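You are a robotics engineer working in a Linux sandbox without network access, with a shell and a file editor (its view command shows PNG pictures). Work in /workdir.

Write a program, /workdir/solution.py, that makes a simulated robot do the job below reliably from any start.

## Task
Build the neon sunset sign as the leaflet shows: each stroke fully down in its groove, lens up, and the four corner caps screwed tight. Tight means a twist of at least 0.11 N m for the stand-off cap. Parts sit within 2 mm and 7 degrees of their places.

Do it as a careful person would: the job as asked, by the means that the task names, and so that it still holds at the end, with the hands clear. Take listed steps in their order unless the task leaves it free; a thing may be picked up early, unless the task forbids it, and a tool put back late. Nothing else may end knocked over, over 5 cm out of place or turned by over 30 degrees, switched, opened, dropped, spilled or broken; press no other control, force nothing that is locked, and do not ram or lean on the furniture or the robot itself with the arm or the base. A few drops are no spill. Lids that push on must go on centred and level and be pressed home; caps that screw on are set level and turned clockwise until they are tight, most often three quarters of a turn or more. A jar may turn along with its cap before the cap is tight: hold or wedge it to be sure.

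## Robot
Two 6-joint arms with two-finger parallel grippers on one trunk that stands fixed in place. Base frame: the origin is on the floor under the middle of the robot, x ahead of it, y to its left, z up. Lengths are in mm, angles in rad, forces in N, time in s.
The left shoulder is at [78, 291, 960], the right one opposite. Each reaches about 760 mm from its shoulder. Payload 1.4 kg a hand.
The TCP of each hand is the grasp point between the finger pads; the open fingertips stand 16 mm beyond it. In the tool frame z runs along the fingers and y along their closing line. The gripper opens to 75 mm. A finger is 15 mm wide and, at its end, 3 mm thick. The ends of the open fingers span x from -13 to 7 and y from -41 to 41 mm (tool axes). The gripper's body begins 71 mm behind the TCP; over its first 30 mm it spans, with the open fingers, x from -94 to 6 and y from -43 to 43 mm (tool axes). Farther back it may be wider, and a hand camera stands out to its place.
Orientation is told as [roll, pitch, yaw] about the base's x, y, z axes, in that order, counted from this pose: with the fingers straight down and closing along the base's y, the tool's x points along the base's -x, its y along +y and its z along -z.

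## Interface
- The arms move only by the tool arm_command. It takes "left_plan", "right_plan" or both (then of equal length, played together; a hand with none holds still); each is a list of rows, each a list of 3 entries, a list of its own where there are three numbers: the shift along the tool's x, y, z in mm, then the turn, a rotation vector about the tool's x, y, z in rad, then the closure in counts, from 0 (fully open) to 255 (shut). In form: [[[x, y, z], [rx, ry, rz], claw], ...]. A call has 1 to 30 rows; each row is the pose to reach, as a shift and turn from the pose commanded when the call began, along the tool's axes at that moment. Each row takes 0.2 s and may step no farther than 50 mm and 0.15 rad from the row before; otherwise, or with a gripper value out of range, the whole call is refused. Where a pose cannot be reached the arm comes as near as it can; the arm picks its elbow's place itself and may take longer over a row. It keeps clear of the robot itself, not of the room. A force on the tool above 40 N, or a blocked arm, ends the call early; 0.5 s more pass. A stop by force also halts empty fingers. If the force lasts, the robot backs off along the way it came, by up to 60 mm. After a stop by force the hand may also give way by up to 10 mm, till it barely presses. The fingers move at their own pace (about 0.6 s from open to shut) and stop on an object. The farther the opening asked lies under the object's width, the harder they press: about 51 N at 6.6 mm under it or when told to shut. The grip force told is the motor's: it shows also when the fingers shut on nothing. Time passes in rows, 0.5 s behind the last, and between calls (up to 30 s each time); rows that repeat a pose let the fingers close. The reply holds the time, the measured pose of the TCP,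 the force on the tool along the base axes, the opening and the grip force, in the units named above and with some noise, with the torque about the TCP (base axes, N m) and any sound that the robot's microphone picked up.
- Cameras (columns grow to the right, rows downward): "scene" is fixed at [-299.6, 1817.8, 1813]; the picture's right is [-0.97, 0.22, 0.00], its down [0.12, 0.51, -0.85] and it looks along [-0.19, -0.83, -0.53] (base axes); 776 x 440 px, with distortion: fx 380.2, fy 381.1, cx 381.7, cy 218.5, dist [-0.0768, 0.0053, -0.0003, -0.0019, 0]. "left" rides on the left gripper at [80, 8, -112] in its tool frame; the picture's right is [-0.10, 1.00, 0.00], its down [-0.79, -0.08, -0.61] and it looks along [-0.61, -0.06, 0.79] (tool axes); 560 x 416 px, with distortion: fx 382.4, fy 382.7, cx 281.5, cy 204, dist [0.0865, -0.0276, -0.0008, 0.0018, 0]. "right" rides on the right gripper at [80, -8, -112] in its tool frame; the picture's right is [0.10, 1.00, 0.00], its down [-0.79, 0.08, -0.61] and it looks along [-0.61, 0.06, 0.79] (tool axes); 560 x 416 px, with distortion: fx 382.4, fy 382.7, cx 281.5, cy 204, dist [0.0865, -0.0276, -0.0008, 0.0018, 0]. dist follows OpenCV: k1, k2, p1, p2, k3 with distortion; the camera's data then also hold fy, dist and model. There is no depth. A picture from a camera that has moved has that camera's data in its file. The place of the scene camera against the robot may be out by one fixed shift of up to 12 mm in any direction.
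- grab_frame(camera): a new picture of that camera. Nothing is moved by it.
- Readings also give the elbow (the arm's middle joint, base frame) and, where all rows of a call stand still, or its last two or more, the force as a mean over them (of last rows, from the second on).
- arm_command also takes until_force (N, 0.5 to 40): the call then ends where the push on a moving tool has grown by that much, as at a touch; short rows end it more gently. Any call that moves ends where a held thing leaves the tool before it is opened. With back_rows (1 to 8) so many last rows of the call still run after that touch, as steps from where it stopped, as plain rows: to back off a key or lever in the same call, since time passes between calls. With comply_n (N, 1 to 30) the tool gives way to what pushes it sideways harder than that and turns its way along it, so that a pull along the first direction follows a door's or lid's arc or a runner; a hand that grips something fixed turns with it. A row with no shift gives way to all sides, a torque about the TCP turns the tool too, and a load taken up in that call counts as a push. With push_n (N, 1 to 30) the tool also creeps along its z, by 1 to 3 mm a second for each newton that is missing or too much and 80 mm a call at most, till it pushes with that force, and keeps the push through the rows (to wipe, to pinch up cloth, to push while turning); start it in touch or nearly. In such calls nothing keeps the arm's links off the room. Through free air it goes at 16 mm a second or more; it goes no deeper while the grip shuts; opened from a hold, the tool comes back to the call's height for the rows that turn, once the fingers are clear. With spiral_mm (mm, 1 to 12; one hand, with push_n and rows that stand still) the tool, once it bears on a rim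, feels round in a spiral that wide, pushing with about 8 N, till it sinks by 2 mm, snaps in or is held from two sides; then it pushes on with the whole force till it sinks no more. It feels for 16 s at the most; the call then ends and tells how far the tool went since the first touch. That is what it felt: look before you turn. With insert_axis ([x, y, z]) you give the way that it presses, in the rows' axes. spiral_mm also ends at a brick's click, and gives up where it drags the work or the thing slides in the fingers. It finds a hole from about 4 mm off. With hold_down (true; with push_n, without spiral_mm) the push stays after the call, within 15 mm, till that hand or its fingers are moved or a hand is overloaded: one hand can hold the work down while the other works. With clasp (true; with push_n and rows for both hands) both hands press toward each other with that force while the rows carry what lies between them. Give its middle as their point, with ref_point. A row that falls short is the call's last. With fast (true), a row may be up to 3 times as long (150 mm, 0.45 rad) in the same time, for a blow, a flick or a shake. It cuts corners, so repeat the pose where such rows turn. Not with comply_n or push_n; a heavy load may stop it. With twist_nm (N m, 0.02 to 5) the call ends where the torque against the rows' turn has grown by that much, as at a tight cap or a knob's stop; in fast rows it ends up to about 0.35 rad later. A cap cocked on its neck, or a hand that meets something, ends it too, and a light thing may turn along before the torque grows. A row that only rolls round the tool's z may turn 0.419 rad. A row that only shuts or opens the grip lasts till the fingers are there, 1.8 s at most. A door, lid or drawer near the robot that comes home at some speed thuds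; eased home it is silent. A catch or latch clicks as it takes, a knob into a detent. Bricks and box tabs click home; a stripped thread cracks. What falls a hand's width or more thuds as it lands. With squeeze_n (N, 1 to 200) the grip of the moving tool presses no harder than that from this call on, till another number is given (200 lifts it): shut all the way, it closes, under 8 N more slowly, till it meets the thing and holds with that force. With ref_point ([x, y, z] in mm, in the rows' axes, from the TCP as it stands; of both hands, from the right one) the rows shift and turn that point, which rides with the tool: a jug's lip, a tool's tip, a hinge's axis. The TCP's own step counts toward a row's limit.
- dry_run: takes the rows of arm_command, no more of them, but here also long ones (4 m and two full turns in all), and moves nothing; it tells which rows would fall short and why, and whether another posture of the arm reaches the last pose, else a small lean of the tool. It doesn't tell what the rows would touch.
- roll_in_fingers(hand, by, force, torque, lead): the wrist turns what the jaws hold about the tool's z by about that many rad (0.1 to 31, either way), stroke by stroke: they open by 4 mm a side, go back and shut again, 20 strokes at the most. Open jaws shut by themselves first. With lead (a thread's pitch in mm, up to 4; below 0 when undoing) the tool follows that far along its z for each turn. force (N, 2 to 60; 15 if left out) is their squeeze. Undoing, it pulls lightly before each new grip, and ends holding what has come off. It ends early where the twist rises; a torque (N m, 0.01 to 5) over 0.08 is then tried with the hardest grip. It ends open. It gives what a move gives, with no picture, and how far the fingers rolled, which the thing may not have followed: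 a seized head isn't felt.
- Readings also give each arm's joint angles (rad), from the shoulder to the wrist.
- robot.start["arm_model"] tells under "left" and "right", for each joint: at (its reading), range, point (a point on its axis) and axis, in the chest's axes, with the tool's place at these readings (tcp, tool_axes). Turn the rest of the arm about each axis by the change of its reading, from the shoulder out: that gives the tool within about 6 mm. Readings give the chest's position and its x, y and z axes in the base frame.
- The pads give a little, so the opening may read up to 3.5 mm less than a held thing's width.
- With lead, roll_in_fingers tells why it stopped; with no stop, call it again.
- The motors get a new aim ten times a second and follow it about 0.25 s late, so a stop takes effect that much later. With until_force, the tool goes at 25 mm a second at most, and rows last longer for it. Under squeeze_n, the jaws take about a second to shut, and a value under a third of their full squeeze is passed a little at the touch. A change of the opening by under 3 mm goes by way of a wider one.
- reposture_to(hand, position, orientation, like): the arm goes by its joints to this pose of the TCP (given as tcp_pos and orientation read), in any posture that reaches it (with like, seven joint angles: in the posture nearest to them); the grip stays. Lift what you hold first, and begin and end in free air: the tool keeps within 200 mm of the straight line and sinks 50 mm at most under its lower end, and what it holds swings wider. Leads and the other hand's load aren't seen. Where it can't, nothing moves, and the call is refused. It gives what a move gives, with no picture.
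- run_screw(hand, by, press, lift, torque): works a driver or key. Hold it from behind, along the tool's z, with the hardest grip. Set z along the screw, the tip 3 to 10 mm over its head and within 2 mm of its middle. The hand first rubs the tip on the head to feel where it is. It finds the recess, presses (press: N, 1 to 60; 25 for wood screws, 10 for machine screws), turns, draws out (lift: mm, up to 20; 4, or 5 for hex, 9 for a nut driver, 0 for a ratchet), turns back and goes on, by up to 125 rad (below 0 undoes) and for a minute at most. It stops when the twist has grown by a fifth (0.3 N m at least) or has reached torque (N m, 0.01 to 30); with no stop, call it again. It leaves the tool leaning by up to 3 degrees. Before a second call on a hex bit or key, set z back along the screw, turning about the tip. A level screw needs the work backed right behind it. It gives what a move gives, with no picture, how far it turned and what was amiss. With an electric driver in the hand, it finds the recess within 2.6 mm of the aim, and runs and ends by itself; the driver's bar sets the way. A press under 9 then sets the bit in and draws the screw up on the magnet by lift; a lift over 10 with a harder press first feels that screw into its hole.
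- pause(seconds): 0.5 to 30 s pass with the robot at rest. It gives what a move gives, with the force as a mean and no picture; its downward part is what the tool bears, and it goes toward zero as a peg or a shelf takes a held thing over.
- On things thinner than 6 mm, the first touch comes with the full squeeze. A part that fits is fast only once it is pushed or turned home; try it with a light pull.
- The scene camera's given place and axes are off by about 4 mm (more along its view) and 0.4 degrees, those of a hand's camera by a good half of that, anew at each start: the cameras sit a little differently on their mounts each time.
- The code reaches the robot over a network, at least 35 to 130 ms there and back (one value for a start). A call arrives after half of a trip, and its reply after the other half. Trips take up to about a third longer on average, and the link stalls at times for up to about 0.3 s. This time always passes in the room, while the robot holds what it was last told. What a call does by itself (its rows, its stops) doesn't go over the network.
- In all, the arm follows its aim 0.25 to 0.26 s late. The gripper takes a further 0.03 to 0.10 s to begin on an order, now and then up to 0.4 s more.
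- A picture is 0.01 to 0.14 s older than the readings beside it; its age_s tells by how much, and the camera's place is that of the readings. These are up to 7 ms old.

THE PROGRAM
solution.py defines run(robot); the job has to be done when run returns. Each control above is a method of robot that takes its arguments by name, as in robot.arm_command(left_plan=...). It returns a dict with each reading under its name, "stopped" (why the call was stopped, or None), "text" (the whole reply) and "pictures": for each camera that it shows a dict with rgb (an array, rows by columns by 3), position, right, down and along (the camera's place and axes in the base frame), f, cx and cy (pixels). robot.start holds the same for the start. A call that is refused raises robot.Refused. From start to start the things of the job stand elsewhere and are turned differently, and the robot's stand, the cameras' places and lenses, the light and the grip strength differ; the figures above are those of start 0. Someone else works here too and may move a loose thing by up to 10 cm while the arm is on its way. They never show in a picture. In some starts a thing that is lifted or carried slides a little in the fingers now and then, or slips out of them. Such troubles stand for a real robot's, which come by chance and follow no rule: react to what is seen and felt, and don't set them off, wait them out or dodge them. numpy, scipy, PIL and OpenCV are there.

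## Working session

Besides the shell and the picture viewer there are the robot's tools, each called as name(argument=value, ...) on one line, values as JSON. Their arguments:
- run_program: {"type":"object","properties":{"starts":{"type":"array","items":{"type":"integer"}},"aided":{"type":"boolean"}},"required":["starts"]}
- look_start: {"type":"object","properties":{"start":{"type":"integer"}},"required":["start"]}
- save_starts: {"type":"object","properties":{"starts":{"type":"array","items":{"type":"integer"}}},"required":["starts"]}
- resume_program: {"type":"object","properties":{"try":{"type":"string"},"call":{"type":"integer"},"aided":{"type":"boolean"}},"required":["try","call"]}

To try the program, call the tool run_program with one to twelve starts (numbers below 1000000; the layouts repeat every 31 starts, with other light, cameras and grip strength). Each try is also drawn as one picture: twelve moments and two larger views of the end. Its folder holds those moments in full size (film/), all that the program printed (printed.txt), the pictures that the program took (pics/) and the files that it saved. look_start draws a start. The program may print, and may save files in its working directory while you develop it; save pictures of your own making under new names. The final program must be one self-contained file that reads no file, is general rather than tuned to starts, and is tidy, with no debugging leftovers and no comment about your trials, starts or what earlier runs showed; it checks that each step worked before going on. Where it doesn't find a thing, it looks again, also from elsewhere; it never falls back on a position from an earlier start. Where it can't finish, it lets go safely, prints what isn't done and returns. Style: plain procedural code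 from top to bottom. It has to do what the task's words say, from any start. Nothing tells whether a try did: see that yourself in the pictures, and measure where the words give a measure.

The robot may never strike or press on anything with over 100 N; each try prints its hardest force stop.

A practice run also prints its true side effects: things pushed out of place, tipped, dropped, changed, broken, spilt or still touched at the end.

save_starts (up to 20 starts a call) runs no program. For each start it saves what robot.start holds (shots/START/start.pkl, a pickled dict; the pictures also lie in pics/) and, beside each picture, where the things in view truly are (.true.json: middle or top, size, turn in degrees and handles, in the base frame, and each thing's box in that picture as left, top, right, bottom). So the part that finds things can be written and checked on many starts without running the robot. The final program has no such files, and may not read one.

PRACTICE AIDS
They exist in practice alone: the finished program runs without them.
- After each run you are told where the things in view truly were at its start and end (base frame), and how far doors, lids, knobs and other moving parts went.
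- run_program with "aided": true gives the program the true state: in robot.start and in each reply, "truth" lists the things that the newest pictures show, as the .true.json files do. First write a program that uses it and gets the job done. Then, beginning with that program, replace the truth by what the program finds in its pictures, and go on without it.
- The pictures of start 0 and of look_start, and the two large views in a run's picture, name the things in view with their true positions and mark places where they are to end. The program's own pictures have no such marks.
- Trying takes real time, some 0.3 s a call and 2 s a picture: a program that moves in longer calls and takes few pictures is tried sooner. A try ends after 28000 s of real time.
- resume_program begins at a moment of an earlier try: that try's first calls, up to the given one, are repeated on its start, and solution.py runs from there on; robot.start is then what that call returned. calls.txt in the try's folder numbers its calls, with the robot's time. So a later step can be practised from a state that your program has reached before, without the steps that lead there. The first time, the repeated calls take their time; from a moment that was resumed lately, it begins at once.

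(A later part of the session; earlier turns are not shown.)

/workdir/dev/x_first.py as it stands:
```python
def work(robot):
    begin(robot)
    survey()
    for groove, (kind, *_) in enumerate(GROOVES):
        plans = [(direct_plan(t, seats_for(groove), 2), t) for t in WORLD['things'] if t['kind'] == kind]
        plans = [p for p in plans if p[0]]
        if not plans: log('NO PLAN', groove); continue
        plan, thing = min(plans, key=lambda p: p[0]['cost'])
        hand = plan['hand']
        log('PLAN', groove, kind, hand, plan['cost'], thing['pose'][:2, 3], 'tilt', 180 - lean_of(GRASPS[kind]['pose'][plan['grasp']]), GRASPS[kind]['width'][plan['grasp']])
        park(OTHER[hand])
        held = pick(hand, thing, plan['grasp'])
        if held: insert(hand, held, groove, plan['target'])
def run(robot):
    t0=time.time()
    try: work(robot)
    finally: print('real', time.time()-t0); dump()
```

```bash
cd /workdir/dev; ls; wc -l src/*.py x_first.py; cat mk.sh; cat src/p1_geom.py
```

```text
ba.pkl
ba.py
base0.py
board0.py
cam0.py
fake.py
fitb.py
kerr.py
kin0.py
ld.py
lib.py
mk.sh
poses0.pkl
reach.py
sheet.py
src
t1.py
t10.py
t11.py
t12.py
t13.py
t14.py
t2.py
t3.py
t4.py
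t5.py
t6.py
t7.py
t8.py
t9.py
x_first.py
x_survey.py
   26 src/dbg.py
  352 src/p1_geom.py
  255 src/p2_board.py
  222 src/p3_parts.py
  122 src/p4_motion.py
  244 src/p5_plan.py
  115 src/p6_survey.py
  105 src/p7_work.py
   17 x_first.py
 1458 total
#!/bin/bash
# usage: mk.sh main.py  -> builds solution.py and dev/lib.py
cd /workdir/dev
cat src/p[1-7]_*.py src/dbg.py > lib.py
cat lib.py ${1:-src/p8_main.py} > ../solution.py
"""Builds the neon sunset sign: sixteen strokes into their grooves, then four screw caps.

The arms' readings are some degrees off, so the grooved board serves as a calibration
target.  Every grasp and every insertion is aimed with the hand's own camera and is
checked in a picture afterwards.  Lengths are in mm; poses are 4 x 4 matrices.
"""
import math

import cv2
import numpy as np
from scipy.ndimage import map_coordinates
from scipy.optimize import least_squares
from scipy.spatial.transform import Rotation

# ---------------------------------------------------------------- poses

FINGERS_DOWN = np.diag([-1.0, 1.0, -1.0])


def pose(place=(0, 0, 0), turn=(0, 0, 0)):
    """The pose with this place and this rotation vector."""
    T = np.eye(4)
    T[:3, :3] = cv2.Rodrigues(np.array(turn, float))[0]
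    T[:3, 3] = place
    return T


def flat_pose(x, y, z, yaw):
    return pose((x, y, z), (0, 0, yaw))


def inverse(T):
    out = np.eye(4)
    out[:3, :3] = T[:3, :3].T
    out[:3, 3] = -T[:3, 3] @ T[:3, :3]
    return out


def apply(T, points):
    return np.asarray(points, float) @ T[:3, :3].T + T[:3, 3]


def turn_of(T):
    return Rotation.from_matrix(T[:3, :3]).as_rotvec()


def yaw_of(T):
    return math.atan2(T[1, 0], T[0, 0])


def lean_of(T):
    """The angle in degrees between a pose's z axis and the upright."""
    return math.degrees(math.acos(np.clip(T[2, 2], -1, 1)))


def wrap(angle):
    return (angle + math.pi) % (2 * math.pi) - math.pi


def norm(vectors):
    return np.linalg.norm(vectors, axis=-1)


def unit(vectors):
    return vectors / (norm(vectors)[..., None] + 1e-9)


def shifted(T, shift):
    return pose(shift) @ T


def raised(T, height):
    return shifted(T, (0, 0, height))


def turned(T, turn, about):
    """The pose T turned by a rotation vector (base axes) about a point."""
    return pose(about, turn) @ pose(-np.asarray(about, float)) @ T


def blend(A, B, share):
    step = inverse(A) @ B
    return A @ pose(step[:3, 3] * share, turn_of(step) * share)


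def tool_pose(tip, yaw, tilt, side=0.0):
    """The TCP's pose with the fingertips at tip, leaning by tilt toward the heading yaw."""
    T = pose(tip, (0, 0, yaw)) @ pose(turn=(0, -tilt, 0)) @ pose(turn=(side, 0, 0))
    T[:3, :3] = T[:3, :3] @ FINGERS_DOWN
    return T @ pose(-TIP)


# ---------------------------------------------------------------- the kit

TABLE_Z = 740.0
BOARD_Z = 770.0
BOARD_HALF = np.array([170.0, 120.0])
GROOVE_DEPTH = 4.4
GROOVE_HALF_WIDTH = 4.5
STUDS = np.array([[-153.0, -103.0], [153.0, -103.0], [-153.0, 103.0], [153.0, 103.0]])
STUD_HEIGHT = 9.7
CAP_RADIUS, CAP_TOP_RADIUS, CAP_HEIGHT = 11.4, 9.5, 14.0
STROKE_HEIGHT = 15.0
PROFILE = np.array([[3.2, 0], [4, 1.3], [4, 11], [3.46, 13], [2, 14.46], [0, 15],
                    [-2, 14.46], [-3.46, 13], [-4, 11], [-4, 1.3], [-3.2, 0]])
SUNK_PROFILE = np.vstack([[[3.9, 3.7], [4, 3.9]], PROFILE[2:-2], [[-4, 3.9], [-3.9, 3.7]]])


def rounded(corners, radius):
    """A polyline with its corners rounded."""
    corners = np.array(corners, float)
    line = [corners[0]]
    for a, b, c in zip(corners, corners[1:], corners[2:]):
        u, v = unit(a - b), unit(c - b)
        half = math.acos(u @ v) / 2
        middle = b + unit(u + v) * radius / math.sin(half)
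        first = b + u * radius / math.tan(half) - middle
        sweep = (2 * half - math.pi) * np.sign(u[0] * v[1] - u[1] * v[0])
        angles = math.atan2(first[1], first[0]) + np.linspace(0, sweep, 9)
        line += list(middle + radius * np.c_[np.cos(angles), np.sin(angles)])
    return np.array(line + [corners[-1]])


def wave(half_length, swing):
    x = np.linspace(-1, 1, 41)
    return np.c_[half_length * x, swing * np.sin(math.pi * x)]


def arc(radius):
    angles = np.linspace(math.pi + 0.012, -0.012, 41)
    return radius * np.c_[np.cos(angles), np.sin(angles)]


# Each groove's middle line; its stroke is half a millimetre shorter at either end.
LINES = {
    'sun': arc(35.9),
    'ray': np.array([[-17.5, 0], [17.5, 0]]),
    'hull': rounded([[-13.3, 22.5], [0, 0], [64.05, 0], [81.2, 21.85]], 9.9),
    'mainsail': rounded([[0, 74.45], [0, 0], [53.95, 0], [21.75, 58.35]], 7.3),
    'jib': rounded([[40.25, 60.4], [0, 0], [38.45, 0]], 7.1),
    'long wave': wave(40.35, 4.85),
    'short wave': wave(28.35, 3.4),
    'gull': rounded([[-21.45, 16.2], [0, 0], [21.45, 16.2]], 9.3),
}
LINE_MIDDLES = {kind: (line.min(0) + line.max(0)) / 2 for kind, line in LINES.items()}
REVERSIBLE = ('ray', 'long wave', 'short wave')

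# The grooves in the leaflet's order: kind, x, y and degrees in the board's frame.
GROOVES = [
    ('sun', -65.9, -20.0, 0.1),
    ('ray', -134.45, 2.3, 162), ('ray', -108.25, 38.35, 126), ('ray', -65.9, 52.05, 90),
    ('ray', -23.6, 38.3, 54), ('ray', 2.55, 2.3, 18),
    ('hull', 59.25, -35.0, 0.4), ('mainsail', 96.05, 8.0, 0), ('jib', 36.05, 8.0, 0),
    ('long wave', -99.8, -63.95, -0.35), ('long wave', 0.15, -63.95, -0.35),
    ('long wave', 100.1, -63.95, -0.35),
    ('short wave', -49.95, -97.95, -0.45), ('short wave', 49.95, -97.95, -0.45),
    ('gull', -110.65, 79.2, 8.1), ('gull', 6.5, 77.2, -10.0),
]


def line_length(kind):
    return norm(np.diff(LINES[kind], axis=0)).sum()


def along_line(kind, distances):
    """Points and tangents at these distances along a stroke, about the stroke's middle."""
    line = LINES[kind] - LINE_MIDDLES[kind]
    run = np.r_[0, np.cumsum(norm(np.diff(line, axis=0)))]

    def at(d):
        return np.c_[np.interp(d, run, line[:, 0]), np.interp(d, run, line[:, 1])]

    return at(distances), unit(at(distances + 1.0) - at(distances - 1.0))


def seat_of(groove):
    """The pose, in the board's frame, of a stroke that is fully down in this groove."""
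    kind, x, y, degrees = GROOVES[groove]
    return flat_pose(x, y, -GROOVE_DEPTH, math.radians(degrees)) @ pose((*LINE_MIDDLES[kind], 0))


def stroke_mesh(kind, profile=PROFILE):
    """Rings of surface points along a stroke; the stroke's foot is at z = 0."""
    length = line_length(kind)
    points, tangents = along_line(kind, np.linspace(0.5, length - 0.5, int(length / 2.5)))
    across = tangents[:, ::-1] * [-1, 1]
    flat = points[:, None] + across[:, None] * profile[None, :, :1]
    return np.dstack([flat, np.broadcast_to(profile[:, 1], flat.shape[:2])])


def board_edges():
    """Points, outward normals and groove numbers (-1: the rim) of the board's edges."""
    points, normals, owners = [], [], []
    for groove, (kind, *_) in enumerate(GROOVES):
        length, seat = line_length(kind), seat_of(groove)
        middle, tangents = along_line(kind, np.linspace(2, length - 2, int(length / 3)))
        across = tangents[:, ::-1] * [-1, 1]
        ends, outward = along_line(kind, np.array([0, length]))
        outward = outward * [[-1], [1]]
        beside = 1.3 * outward[:, ::-1] * [-1, 1]
        local = np.vstack([middle + GROOVE_HALF_WIDTH * across, middle - GROOVE_HALF_WIDTH * across,
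                           ends + beside, ends - beside])
        points.append(local @ seat[:2, :2].T + seat[:2, 3])
        normals.append(np.vstack([across, -across, outward, outward]) @ seat[:2, :2].T)
        owners += [groove] * len(local)
    run = np.linspace(-0.97, 0.97, 40)[:, None]
    for normal in np.array([[1.0, 0], [-1, 0], [0, 1], [0, -1]]):
        points.append((normal + run * normal[::-1]) * BOARD_HALF)
        normals.append(np.tile(normal, (len(run), 1)))
        owners += [-1] * len(run)
    return np.vstack(points), np.vstack(normals), np.array(owners)


def cap_mesh():
    angles = np.linspace(0, 2 * math.pi, 16, endpoint=False)
    return np.array([np.c_[CAP_RADIUS * np.cos(angles), CAP_RADIUS * np.sin(angles), np.full(16, z)]
                     for z in (0, CAP_HEIGHT - 1)])


MESHES = {**{kind: stroke_mesh(kind) for kind in LINES}, 'cap': cap_mesh()}
EDGE_POINTS, EDGE_NORMALS, EDGE_OWNERS = board_edges()

# ---------------------------------------------------------------- the arms

HANDS = ('left', 'right')
SIDE = {'left': 1, 'right': -1}
OTHER = {'left': 'right', 'right': 'left'}
SHOULDER = {hand: np.array([60.0, 300.0 * SIDE[hand], 960.0]) for hand in HANDS}
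UPPER_ARM, FOREARM, FOREARM_BEND = 264.0, math.hypot(245, 60), math.atan2(60, 245)
SHOULDER_REACH, WRIST_DROP = 20.0, 74.0
WRIST_IN_TOOL = np.array([-44.0, 0.0, -166.3])
JOINT_LOW = np.array([-2.58, -1.535, 0.035, -1.535, 0.035, -2.059])
JOINT_HIGH = np.array([3.01, 2.059, 3.054, 1.535, 3.106, 2.059])
TIP = np.array([0.0, 0.0, 16.0])
FULL_OPENING = 75.0


def camera_mount(hand):
    T = pose((79.6, 7.8 * SIDE[hand], -112.2))
    ahead = unit(np.array([-0.6092, -0.0597 * SIDE[hand], 0.7907]))
    right = np.array([-0.0975 * SIDE[hand], 0.9952, 0.0])
    right = unit(right - ahead * (ahead @ right))
    T[:3, :3] = np.c_[right, np.cross(ahead, right), ahead]
    return T


MOUNT = {hand: camera_mount(hand) for hand in HANDS}


def forward(hand, joints):
    """The TCP's pose(s) at these joint angles."""
    q, s = np.asarray(joints, float), SIDE[hand]
    heading, elbow = -s * q[..., 0], q[..., 1] + q[..., 2] - FOREARM_BEND
    pitch = q[..., 1] + q[..., 2] + q[..., 3] - math.pi
    out = (SHOULDER_REACH + UPPER_ARM * np.sin(q[..., 1]) + FOREARM * np.sin(elbow)
           - WRIST_DROP * np.sin(pitch))
    up = UPPER_ARM * np.cos(q[..., 1]) + FOREARM * np.cos(elbow) - WRIST_DROP * np.cos(pitch)
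    wrist = np.stack([pitch, s * (q[..., 4] - math.pi / 2), s * q[..., 5]], -1)
    axes = (Rotation.from_rotvec(heading[..., None] * [0, 0, 1])
            * Rotation.from_euler('YXZ', wrist)).as_matrix() @ FINGERS_DOWN
    T = np.zeros(q.shape[:-1] + (4, 4))
    T[..., :3, :3], T[..., 3, 3] = axes, 1
    T[..., :3, 3] = (SHOULDER[hand] + np.stack([out * np.cos(heading), out * np.sin(heading), up], -1)
                     - axes @ WRIST_IN_TOOL)
    return T


def backward(hand, T):
    """The joint angles for the TCP's pose(s); out of reach, the elbow comes out straight."""
    s, axes = SIDE[hand], T[..., :3, :3] @ FINGERS_DOWN
    wrist = T[..., :3, 3] + T[..., :3, :3] @ WRIST_IN_TOOL - SHOULDER[hand]
    heading = np.arctan2(wrist[..., 1], wrist[..., 0])
    cos, sin = np.cos(heading)[..., None], np.sin(heading)[..., None]
    ahead = cos * axes[..., 0, :] + sin * axes[..., 1, :]
    beside = cos * axes[..., 1, :] - sin * axes[..., 0, :]
    pitch = np.arctan2(ahead[..., 2], axes[..., 2, 2])
    out = np.hypot(wrist[..., 0], wrist[..., 1]) - SHOULDER_REACH + WRIST_DROP * np.sin(pitch)
    up = wrist[..., 2] + WRIST_DROP * np.cos(pitch)
    span = np.hypot(out, up)
    at_shoulder = (UPPER_ARM ** 2 + span ** 2 - FOREARM ** 2) / (2 * UPPER_ARM * span)
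    at_elbow = (UPPER_ARM ** 2 + FOREARM ** 2 - span ** 2) / (2 * UPPER_ARM * FOREARM)
    shoulder = math.pi / 2 - np.arctan2(up, out) - np.arccos(np.clip(at_shoulder, -1, 1))
    elbow = math.pi + FOREARM_BEND - np.arccos(np.clip(at_elbow, -1, 1))
    return np.stack([-s * heading, shoulder, elbow, pitch - shoulder - elbow + math.pi,
                     math.pi / 2 - s * np.arcsin(np.clip(beside[..., 2], -1, 1)),
                     s * np.arctan2(beside[..., 0], beside[..., 1])], -1)


# ---------------------------------------------------------------- what is known

# An arm's errors: six joint offsets, its base's shift, its camera's shift and turn, the sag of
# three joints and its base's lean.
ERROR_SPREAD = np.r_[np.radians([2, 2, 2, 4, 4, 6]), [2, 2, 2], [2.5, 2.5, 2.5],
                     np.radians([0.3, 0.3, 0.3]), np.radians([0.15, 0.3, 0.2, 0.4])]
USUAL_SAG = np.radians([0.22, 0.35, 0.25])
USUAL_LEAN = math.radians(-0.75)
WRIST_PLAY = math.radians(0.1)

ARM = {}
WORLD = {}


def joint_errors(errors, joints):
    """How far the joints truly stand from their readings."""
    q = np.asarray(joints, float)
    upper, fore = np.sin(q[..., 1]), np.sin(q[..., 1] + q[..., 2] - FOREARM_BEND)
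    wrist = np.sin(q[..., 1] + q[..., 2] + q[..., 3]) + 0.12 * np.cos(q[..., 5])
    sideways = np.cos(q[..., 4]) - 0.25 * np.sin(q[..., 5])
    off = np.zeros(q.shape) + errors[:6]
    off[..., 1:4] += (errors[15:18] + USUAL_SAG) * np.stack(
        [1.3 * upper + fore + 0.3 * wrist - 1.7, 1.7 * fore + 0.6 * wrist - 1.6, 1.6 * wrist], -1)
    off[..., 3] += WRIST_PLAY * np.tanh(wrist / 0.07)
    off[..., 4] += WRIST_PLAY * np.tanh(sideways / 0.08)
    return off


def base_error(hand, errors):
    return turned(pose(errors[6:9]), (0, errors[18] + USUAL_LEAN, 0), SHOULDER[hand])


def true_pose(hand, joints, errors=None):
    """Where the TCP truly is at these joint readings."""
    errors = ARM[hand]['errors'] if errors is None else errors
    return base_error(hand, errors) @ forward(hand, joints + joint_errors(errors, joints))


def true_joints(hand, T):
    return backward(hand, inverse(base_error(hand, ARM[hand]['errors'])) @ T)


def readings_of(hand, joints):
    errors = ARM[hand]['errors']
    return joints - joint_errors(errors, joints - joint_errors(errors, joints - errors[:6]))


def readings_for(hand, T):
    """The joint readings at which the TCP truly has the pose(s) T."""
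    return readings_of(hand, true_joints(hand, T))


def true_mount(hand, errors=None):
    errors = ARM[hand]['errors'] if errors is None else errors
    return shifted(MOUNT[hand], errors[9:12]) @ pose(turn=errors[12:15])


def ease(hand, T):
    """The room, in rad, that the joints have at the pose(s) T; below 0 it is out of reach."""
    joints = true_joints(hand, T)
    read = readings_of(hand, joints)
    room = np.minimum(read - JOINT_LOW, JOINT_HIGH - read).min(-1)
    elbow = np.minimum(read[..., 2], joints[..., 2])
    return np.minimum(np.minimum(room - 0.05, (elbow - 0.42) / 2), (2.75 - elbow) / 2)
```

```bash
cd /workdir/dev; cat src/p4_motion.py src/p5_plan.py
```

```text
# ---------------------------------------------------------------- moving

SHUT = 255
JOINT_LAG = np.radians([0.14, 0.33, 0.28, 0.28, 0.32, 0.2])


def claw_for(width):
    return int(np.clip(round(SHUT * (1 - width / FULL_OPENING)), 0, SHUT))


def take_readings(reply):
    for hand in HANDS:
        T = pose(reply[hand + '_tcp_pos'])
        T[:3, :3] = Rotation.from_euler('xyz', reply[hand + '_orientation']).as_matrix() @ FINGERS_DOWN
        ARM[hand].update(read=T, joints=backward(hand, T), width=reply[hand + '_width'])
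    WORLD['time'] = reply['t']  #DBG
    WORLD['reply'] = {k: v for k, v in reply.items() if k not in ('pictures', 'truth')}  #DBG


def tool(hand):
    """Where the TCP is."""
    return true_pose(hand, ARM[hand]['joints'])


def aim(hand):
    """Where the TCP was last told to be."""
    return true_pose(hand, backward(hand, ARM[hand]['aim']))


def within_a_row(A, B):
    step = inverse(A) @ B
    return max(norm(step[:3, 3]) / 48, norm(turn_of(step)) / 0.14)


def drive(hand, path, claw=None, **options):
    """Plays a list of true poses; True where it ran to its end."""
    arm = ARM[hand]
    arm['claw'] = arm['claw'] if claw is None else claw
    aims, rows = [arm['aim']] + list(forward(hand, readings_for(hand, np.array(path)))), []
    for A, B in zip(aims, aims[1:]):
        count = max(1, math.ceil(within_a_row(A, B)))
        rows += [blend(A, B, (i + 1) / count) for i in range(count)]
    while rows:
        steps = [inverse(arm['aim']) @ T for T in rows[:30]]
        count = next((i for i, step in enumerate(steps) if norm(turn_of(step)) > 2.0), len(steps))
        plan = [[step[:3, 3].tolist(), turn_of(step).tolist(), arm['claw']] for step in steps[:count]]
        arm['aim'], rows = rows[count - 1], rows[count:]
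        reply = WORLD['robot'].arm_command(**{hand + '_plan': plan}, **options)
        take_readings(reply)
        trace('drive', reply, plan)  #DBG
        if reply['stopped'] or 'out of reach' in reply['text']:
            log('STOPPED', reply['stopped'])  #DBG
            arm.update(aim=arm['read'], adrift=True)
            return False
    return True


def anchor(hand):
    """After a stop the arm's own aim isn't known; in free air this sets it anew."""
    arm = ARM[hand]
    if arm['adrift']:
        angles = Rotation.from_matrix(arm['aim'][:3, :3] @ FINGERS_DOWN).as_euler('xyz')
        reply = WORLD['robot'].reposture_to(hand=hand, position=arm['aim'][:3, 3].tolist(), orientation=angles.tolist(),
                                            like=np.insert(arm['joints'], 2, 0).tolist())
        take_readings(reply)
        trace('anchor', reply, None)  #DBG
        arm['adrift'] = False


def set_grip(hand, width):
    return drive(hand, [aim(hand)], claw_for(width))


def miss_of(hand, goal, point=TIP):
    """How far a point of the tool is from its place at the goal, and the turn that is left."""
    now = tool(hand)
    return apply(goal, point) - apply(now, point), turn_of(goal @ inverse(now))


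def nudge(hand, goal):
    """The aim that brings each joint, against its friction, to its angle at the goal."""
    now, wanted = ARM[hand]['joints'], readings_for(hand, goal)
    lag, way = backward(hand, ARM[hand]['aim']) - now, np.sign(wanted - now)
    lead = way * np.clip(lag * way, 0.75 * JOINT_LAG, 2 * JOINT_LAG)
    lead = np.where(np.abs(wanted - now) > 0.01, way * JOINT_LAG, lead)
    return true_pose(hand, np.where(np.abs(wanted - now) < 0.0004, now + 0.7 * lag, wanted + lead))


def settle(hand, goal, level, height, turn=0.006, tries=6):
    """Creeps up to a pose until it is within these distances of it, sideways and in height."""
    for attempt in range(tries + 1):
        shift, twist = miss_of(hand, goal)
        log('  settle', shift, np.degrees(twist), np.degrees(backward(hand, ARM[hand]['aim']) - ARM[hand]['joints']), np.degrees(readings_for(hand, goal) - ARM[hand]['joints']))  #DBG
        if norm(shift[:2]) < level and abs(shift[2]) < height and norm(twist) < turn:
            return True
        if attempt == tries:
            return False
        start, end = aim(hand), nudge(hand, goal)
        shares = (0.45, 0.75, 0.92, 1) if norm(shift) > 12 else (0.65, 1) if norm(shift) > 2.5 else (1,)
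        if not drive(hand, [blend(start, end, share) for share in shares]):
            return False


def look(hand):
    """A new view from this hand's camera."""
    reply = WORLD['robot'].grab_frame(camera=hand)
    view = make_view(hand, reply['pictures'][hand], ARM[hand]['joints'], ARM[hand]['width'])
    WORLD['truth'] = reply.get('truth')  #DBG
    keep_view(view, reply['pictures'][hand])  #DBG
    return view


def swing(hand, start, end):
    """Poses along the joints' own way from start to end, nowhere lower than the straight line."""
    first, last = readings_for(hand, start), readings_for(hand, end)
    fine = true_pose(hand, first + np.linspace(0, 1, 11)[:, None] * (last - first))
    count = math.ceil(10.5 * max(within_a_row(A, B) for A, B in zip(fine, fine[1:])) + 1e-6)
    shares = np.linspace(0, 1, count + 1)[1:]
    path = true_pose(hand, first + shares[:, None] * (last - first))
    path[:, 2, 3] = np.maximum(path[:, 2, 3], start[2, 3] + shares * (end[2, 3] - start[2, 3]))
    return list(path)

# ---------------------------------------------------------------- the map of the table

MAP_ORIGIN, MAP_CELL, MAP_SHAPE = np.array([100.0, -800.0]), 2.0, (800, 450)
MAP_POINTS = np.dstack([*np.meshgrid(MAP_ORIGIN[0] + MAP_CELL * np.arange(MAP_SHAPE[1]),
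                                     MAP_ORIGIN[1] + MAP_CELL * np.arange(MAP_SHAPE[0])),
                        np.full(MAP_SHAPE, TABLE_Z)])
LEAFLET_HEIGHT, LEAFLET_SLOPE, LEAFLET_DEPTH, CLUTTER_HEIGHT = 265.0, 2.0, 200.0, 45.0


def cells_of(points):
    return (points[..., :2] - MAP_ORIGIN) / MAP_CELL


def disc(radius):
    size = 2 * round(radius / MAP_CELL) + 1
    return cv2.getStructuringElement(cv2.MORPH_ELLIPSE, (size, size))


def board_footprint(board, margin=0.0):
    mask = np.zeros(MAP_SHAPE, np.uint8)
    corners = (BOARD_HALF + margin) * np.sign(STUDS)
    fill_hull(mask, cells_of(apply(board, np.c_[corners, np.zeros(4)])))
    return mask


def map_table(views):
    """Finds the table's top and what stands on it for good: the leaflet and other clutter."""
    seen, wood, white = np.zeros((3,) + MAP_SHAPE, np.float32)
    for view in views:
        eye, pixels = view['camera'][:3, 3], project(view, MAP_POINTS)
        shown = at_pixels(view['free'], pixels) & (norm(MAP_POINTS[..., :2] - eye[:2]) < 2.2 * (eye[2] - TABLE_Z))
        shown &= (MAP_POINTS - eye) @ view['camera'][:3, 2] > 0
        seen += shown
        wood += shown & at_pixels(colour_mask(view, 'wood'), pixels)
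        white += shown & at_pixels(colour_mask(view, 'white'), pixels)
    bare = cv2.morphologyEx(np.uint8(wood > 0), cv2.MORPH_OPEN, disc(12))
    table = np.zeros(MAP_SHAPE, np.uint8)
    fill_hull(table, np.argwhere(bare)[:, ::-1])
    hidden = np.uint8((seen > 0) & (wood == 0)) & (1 - board_footprint(WORLD['board'], 10))
    hidden = cv2.morphologyEx(cv2.morphologyEx(hidden, cv2.MORPH_CLOSE, disc(3)), cv2.MORPH_OPEN, disc(18))
    heights = np.float32(CLUTTER_HEIGHT * (hidden & table))
    count, labels = cv2.connectedComponents(hidden & table)
    for label in range(1, count):
        patch = labels == label
        if white[patch].sum() > 0.3 * seen[patch].sum() and patch.any(1).sum() * MAP_CELL > 150:
            behind = MAP_CELL * (np.arange(MAP_SHAPE[1]) - patch.argmax(1)[:, None])
            page = patch.any(1)[:, None] & (behind >= 0) & (behind < LEAFLET_DEPTH)
            heights[page] = np.minimum(20 + LEAFLET_SLOPE * behind[page], LEAFLET_HEIGHT)
    WORLD['fixtures'] = TABLE_Z + cv2.dilate(heights, disc(4))
    WORLD['table'] = table
    WORLD['unseen'] = np.uint8(seen == 0) & table


def draw_thing(heights, kind, T):
    points = apply(T, MESHES[kind])
    corners, top = np.int32(np.rint(cells_of(points) * 16)), float(points[..., 2].max())
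    for near, far in zip(corners, corners[1:]):
        cv2.fillConvexPoly(heights, cv2.convexHull(np.vstack([near, far])), top, shift=4)


def height_maps(without=None):
    """The heights of all that stands on the table: as they are, and widened for coarse checks."""
    board = WORLD['board']
    heights = np.maximum(WORLD['fixtures'], np.float32(BOARD_Z * board_footprint(board, 1)))
    for groove in WORLD['filled']:
        draw_thing(heights, GROOVES[groove][0], board @ seat_of(groove))
    for stud, place in enumerate(STUDS):
        radius, top = (CAP_RADIUS, CAP_HEIGHT + 4) if stud in WORLD['capped'] else (3, STUD_HEIGHT)
        cell = np.rint(cells_of(apply(board, [*place, 0]))).astype(int)
        cv2.circle(heights, cell.tolist(), round(radius / MAP_CELL), BOARD_Z + top, -1)
    for thing in WORLD['things']:
        if thing is not without:
            draw_thing(heights, thing['kind'], thing['pose'])
    return heights, cv2.dilate(heights, disc(8))


def box_points(low, high, spacing):
    """Points on the surface of a box."""
    runs = [np.linspace(a, b, max(2, math.ceil((b - a) / spacing) + 1)) for a, b in zip(low, high)]
    grid = np.stack(np.meshgrid(*runs, indexing='ij'), -1).reshape(-1, 3)
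    return grid[(np.isclose(grid, low) | np.isclose(grid, high)).any(1)]


def hand_points(hand, width):
    """Points on the hand at this opening: close together on the fingers' ends, sparse elsewhere."""
    def sections(levels, spacing):
        points = []
        for z in levels:
            front, back, thick = (np.interp(-z, -FINGER[:, 0], FINGER[:, k]) for k in (1, 2, 3))
            points += [(x, side * (width / 2 + y), z) for x in np.linspace(back, front, int((front - back) / spacing) + 2)
                       for y in (0, thick + 1) for side in (1, -1)]
        return np.array(points)

    y = 8 * SIDE[hand]
    return sections((16, 12, 7, 1, -6), 5), np.vstack([
        sections((-25, -45, -65), 25), box_points((-94, -50, -105), (8, 50, -71), 25),
        box_points((-80, -36, -200), (-8, 36, -130), 36), box_points((75, y - 13, -134), (100, y + 13, -108), 13),
        [(30, y, -110), (55, y, -112)]])


def clearance(maps, poses, points):
    """How high the hand stays, at the least, over all that is under it at these poses."""
    gaps = []
    for heights, cloud, margin in zip(maps, points, (0, 4)):
        places = cloud @ np.swapaxes(poses[..., :3, :3], -1, -2) + poses[..., None, :3, 3]
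        cells = np.rint(cells_of(places)).astype(int)
        under = heights[np.clip(cells[..., 1], 0, MAP_SHAPE[0] - 1), np.clip(cells[..., 0], 0, MAP_SHAPE[1] - 1)]
        gaps.append((places[..., 2] - under).min(-1) - margin)
    return np.minimum(*gaps)


# ---------------------------------------------------------------- getting about

CARRY_Z = 812.0


def within_reach(hand, T):
    """The pose T, drawn toward the shoulder as far as is needed to reach it."""
    inward = unit((SHOULDER[hand] - T[:3, 3]) * [1, 1, 0])
    for _ in range(12):
        if ease(hand, T) > 0.01:
            break
        T = shifted(T, 8 * inward)
    return T


def aloft(hand, T, level=CARRY_Z):
    """The pose T with the fingertips raised to at least this level."""
    return within_reach(hand, raised(T, max(0.0, level - apply(T, TIP)[2])))


def drawn_in(hand, T, distance):
    outward = (T[:3, 3] - SHOULDER[hand]) * [1, 1, 0]
    return shifted(T, -unit(outward) * np.clip(norm(outward) - 330, 0, distance))


def travel(hand, goal, claw=None):
    """Goes up, over and down to the goal, round the leaflet if that is in the way."""
    maps, points = height_maps(), hand_points(hand, 40)
    start, end = aloft(hand, aim(hand)), aloft(hand, goal)
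    if ARM[hand]['adrift']:
        drive(hand, [start])
        anchor(hand)
    ways = []
    for back, lift in ((0, 0), (0, 30), (60, 0), (130, 10), (220, 30)):
        stops = [start] + [within_reach(hand, raised(drawn_in(hand, T, back), lift)) for T in (start, end)
                           if back or lift] + [end]
        path = np.array([start] + [T for A, B in zip(stops, stops[1:]) for T in swing(hand, A, B)])
        path = np.array([within_reach(hand, T) for T in path])
        gap = clearance(maps, np.concatenate([path, (path[1:] + path[:-1]) / 2]), points).min()
        ways.append((min(gap, 18), -len(ways), list(path)))
        if gap >= 18:
            break
    path = max(ways)[2] + [blend(end, goal, 0.7), goal]
    return drive(hand, path, claw)


def polar_pose(hand, heading, radius, z, tilt):
    """The tool leaning away from its shoulder; headings count outward, in degrees."""
    angle = math.radians(heading) * SIDE[hand]
    place = SHOULDER[hand][:2] + radius * np.array([math.cos(angle), math.sin(angle)])
    return tool_pose((*place, z), angle, math.radians(tilt))


def park(hand):
    rest = polar_pose(hand, 25, 190, 930, 5)
    return norm((tool(hand) - rest)[:3, 3]) < 30 or travel(hand, rest)


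def view_pose(hand, point, distance, roll=0, tilt=0, side=0, maps=None):
    """A pose from which the camera sees this point well, or None; angles are in degrees."""
    heading = math.atan2(point[1] - SHOULDER[hand][1], point[0] - SHOULDER[hand][0])
    for lean in np.radians(tilt + np.array([0, 10, -10, 20, -20, 30])):
        T = pose(turn=(0, 0, heading)) @ pose(turn=(0, -lean, 0)) @ pose(turn=(math.radians(side), 0, 0))
        T[:3, :3] = T[:3, :3] @ pose(turn=(0, 0, math.radians(roll)))[:3, :3] @ FINGERS_DOWN
        sight = T[:3, :3] @ [-math.sin(0.45), 0, math.cos(0.45)]
        T = shifted(T, np.array(point) - sight * distance - T[:3, :3] @ MOUNT[hand][:3, 3])
        if ease(hand, T) > 0.03 and clearance(maps or height_maps(), T, hand_points(hand, 40)) > 15:
            return T
    return None


# ---------------------------------------------------------------- grasps

TILTS = np.radians([-24, -16, -8, 0, 8, 15, 22, 29, 35, 41, 46])
GRIP_HEIGHT = 4.6


def grasp_table(kind):
    """All grasps of an upright thing: the TCP's poses in its frame, their widths and their costs."""
    if kind == 'cap':
        holds = [((0, 0), yaw, 2 * CAP_RADIUS, 0) for yaw in np.radians(np.arange(0, 180, 15))]
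    else:
        length = line_length(kind)
        distances = length / 2 + 6 * np.arange(-int((length / 2 - 7) / 6), int((length / 2 - 7) / 6) + 1)
        places, tangents = along_line(kind, distances)
        bends = norm(along_line(kind, distances + 6)[1] - along_line(kind, distances - 6)[1])
        off_middle = norm(places - MESHES[kind][:, 5, :2].mean(0))
        holds = [(place, math.atan2(tangent[1], tangent[0]), 8.0, off / 25 + bend)
                 for place, tangent, bend, off in zip(places, tangents, bends, off_middle - off_middle.min()) if bend < 0.38]
        if kind == 'ray':
            holds.append(((0, 0), math.pi / 2, length - 1, 1.0))
    grasps = [(tool_pose((*place, GRIP_HEIGHT + 5.5 * abs(math.sin(tilt))), yaw + flip, tilt), width,
               cost + ((tilt - 0.1) / 0.55) ** 2)
              for place, yaw, width, cost in holds for flip in (0, math.pi) for tilt in TILTS]
    return dict(zip(('pose', 'width', 'cost'), map(np.array, zip(*grasps))))


GRASPS = {kind: grasp_table(kind) for kind in MESHES}
PICK_ROOM, RELEASE_ROOM = 11.0, 5.0


def grasp_costs(hand, kind, T, maps, room, sink=0.0):
    """For each grasp, the cost of having the hand on the thing at the pose T; inf where it can't be."""
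    table = GRASPS[kind]
    poses = T @ table['pose']
    slack = ease(hand, poses)
    costs = np.where(slack > 0, 0.03 / (np.maximum(slack, 0) + 0.02), np.inf)
    for width in np.unique(table['width']):
        chosen = np.isfinite(costs) & (table['width'] == width)
        if chosen.any():
            lifted = raised(poses[chosen], sink)
            fits = clearance(maps, lifted, hand_points(hand, width + room)) > 1
            roomy = clearance(maps, lifted, hand_points(hand, width + room + 6)) > 1
            costs[chosen] += np.where(fits, 0.6 * ~roomy, np.inf)
    return costs


def seats_for(groove):
    seat = WORLD['board'] @ seat_of(groove)
    return [seat, seat @ pose(turn=(0, 0, math.pi))] if GROOVES[groove][0] in REVERSIBLE else [seat]


def direct_plan(thing, targets, sink):
    """The cheapest hand, grasp and target with which a thing goes to a target in one move."""
    kind, maps, plans = thing['kind'], height_maps(without=thing), []
    for hand in HANDS:
        pick = GRASPS[kind]['cost'] + grasp_costs(hand, kind, thing['pose'], maps, PICK_ROOM)
        for number, target in enumerate(targets):
            costs = pick + grasp_costs(hand, kind, target, maps, RELEASE_ROOM, sink)
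            plans.append({'cost': costs.min(), 'hand': hand, 'grasp': costs.argmin(), 'target': number})
    best = min(plans, key=lambda plan: plan['cost'])
    return best if np.isfinite(best['cost']) else None
```

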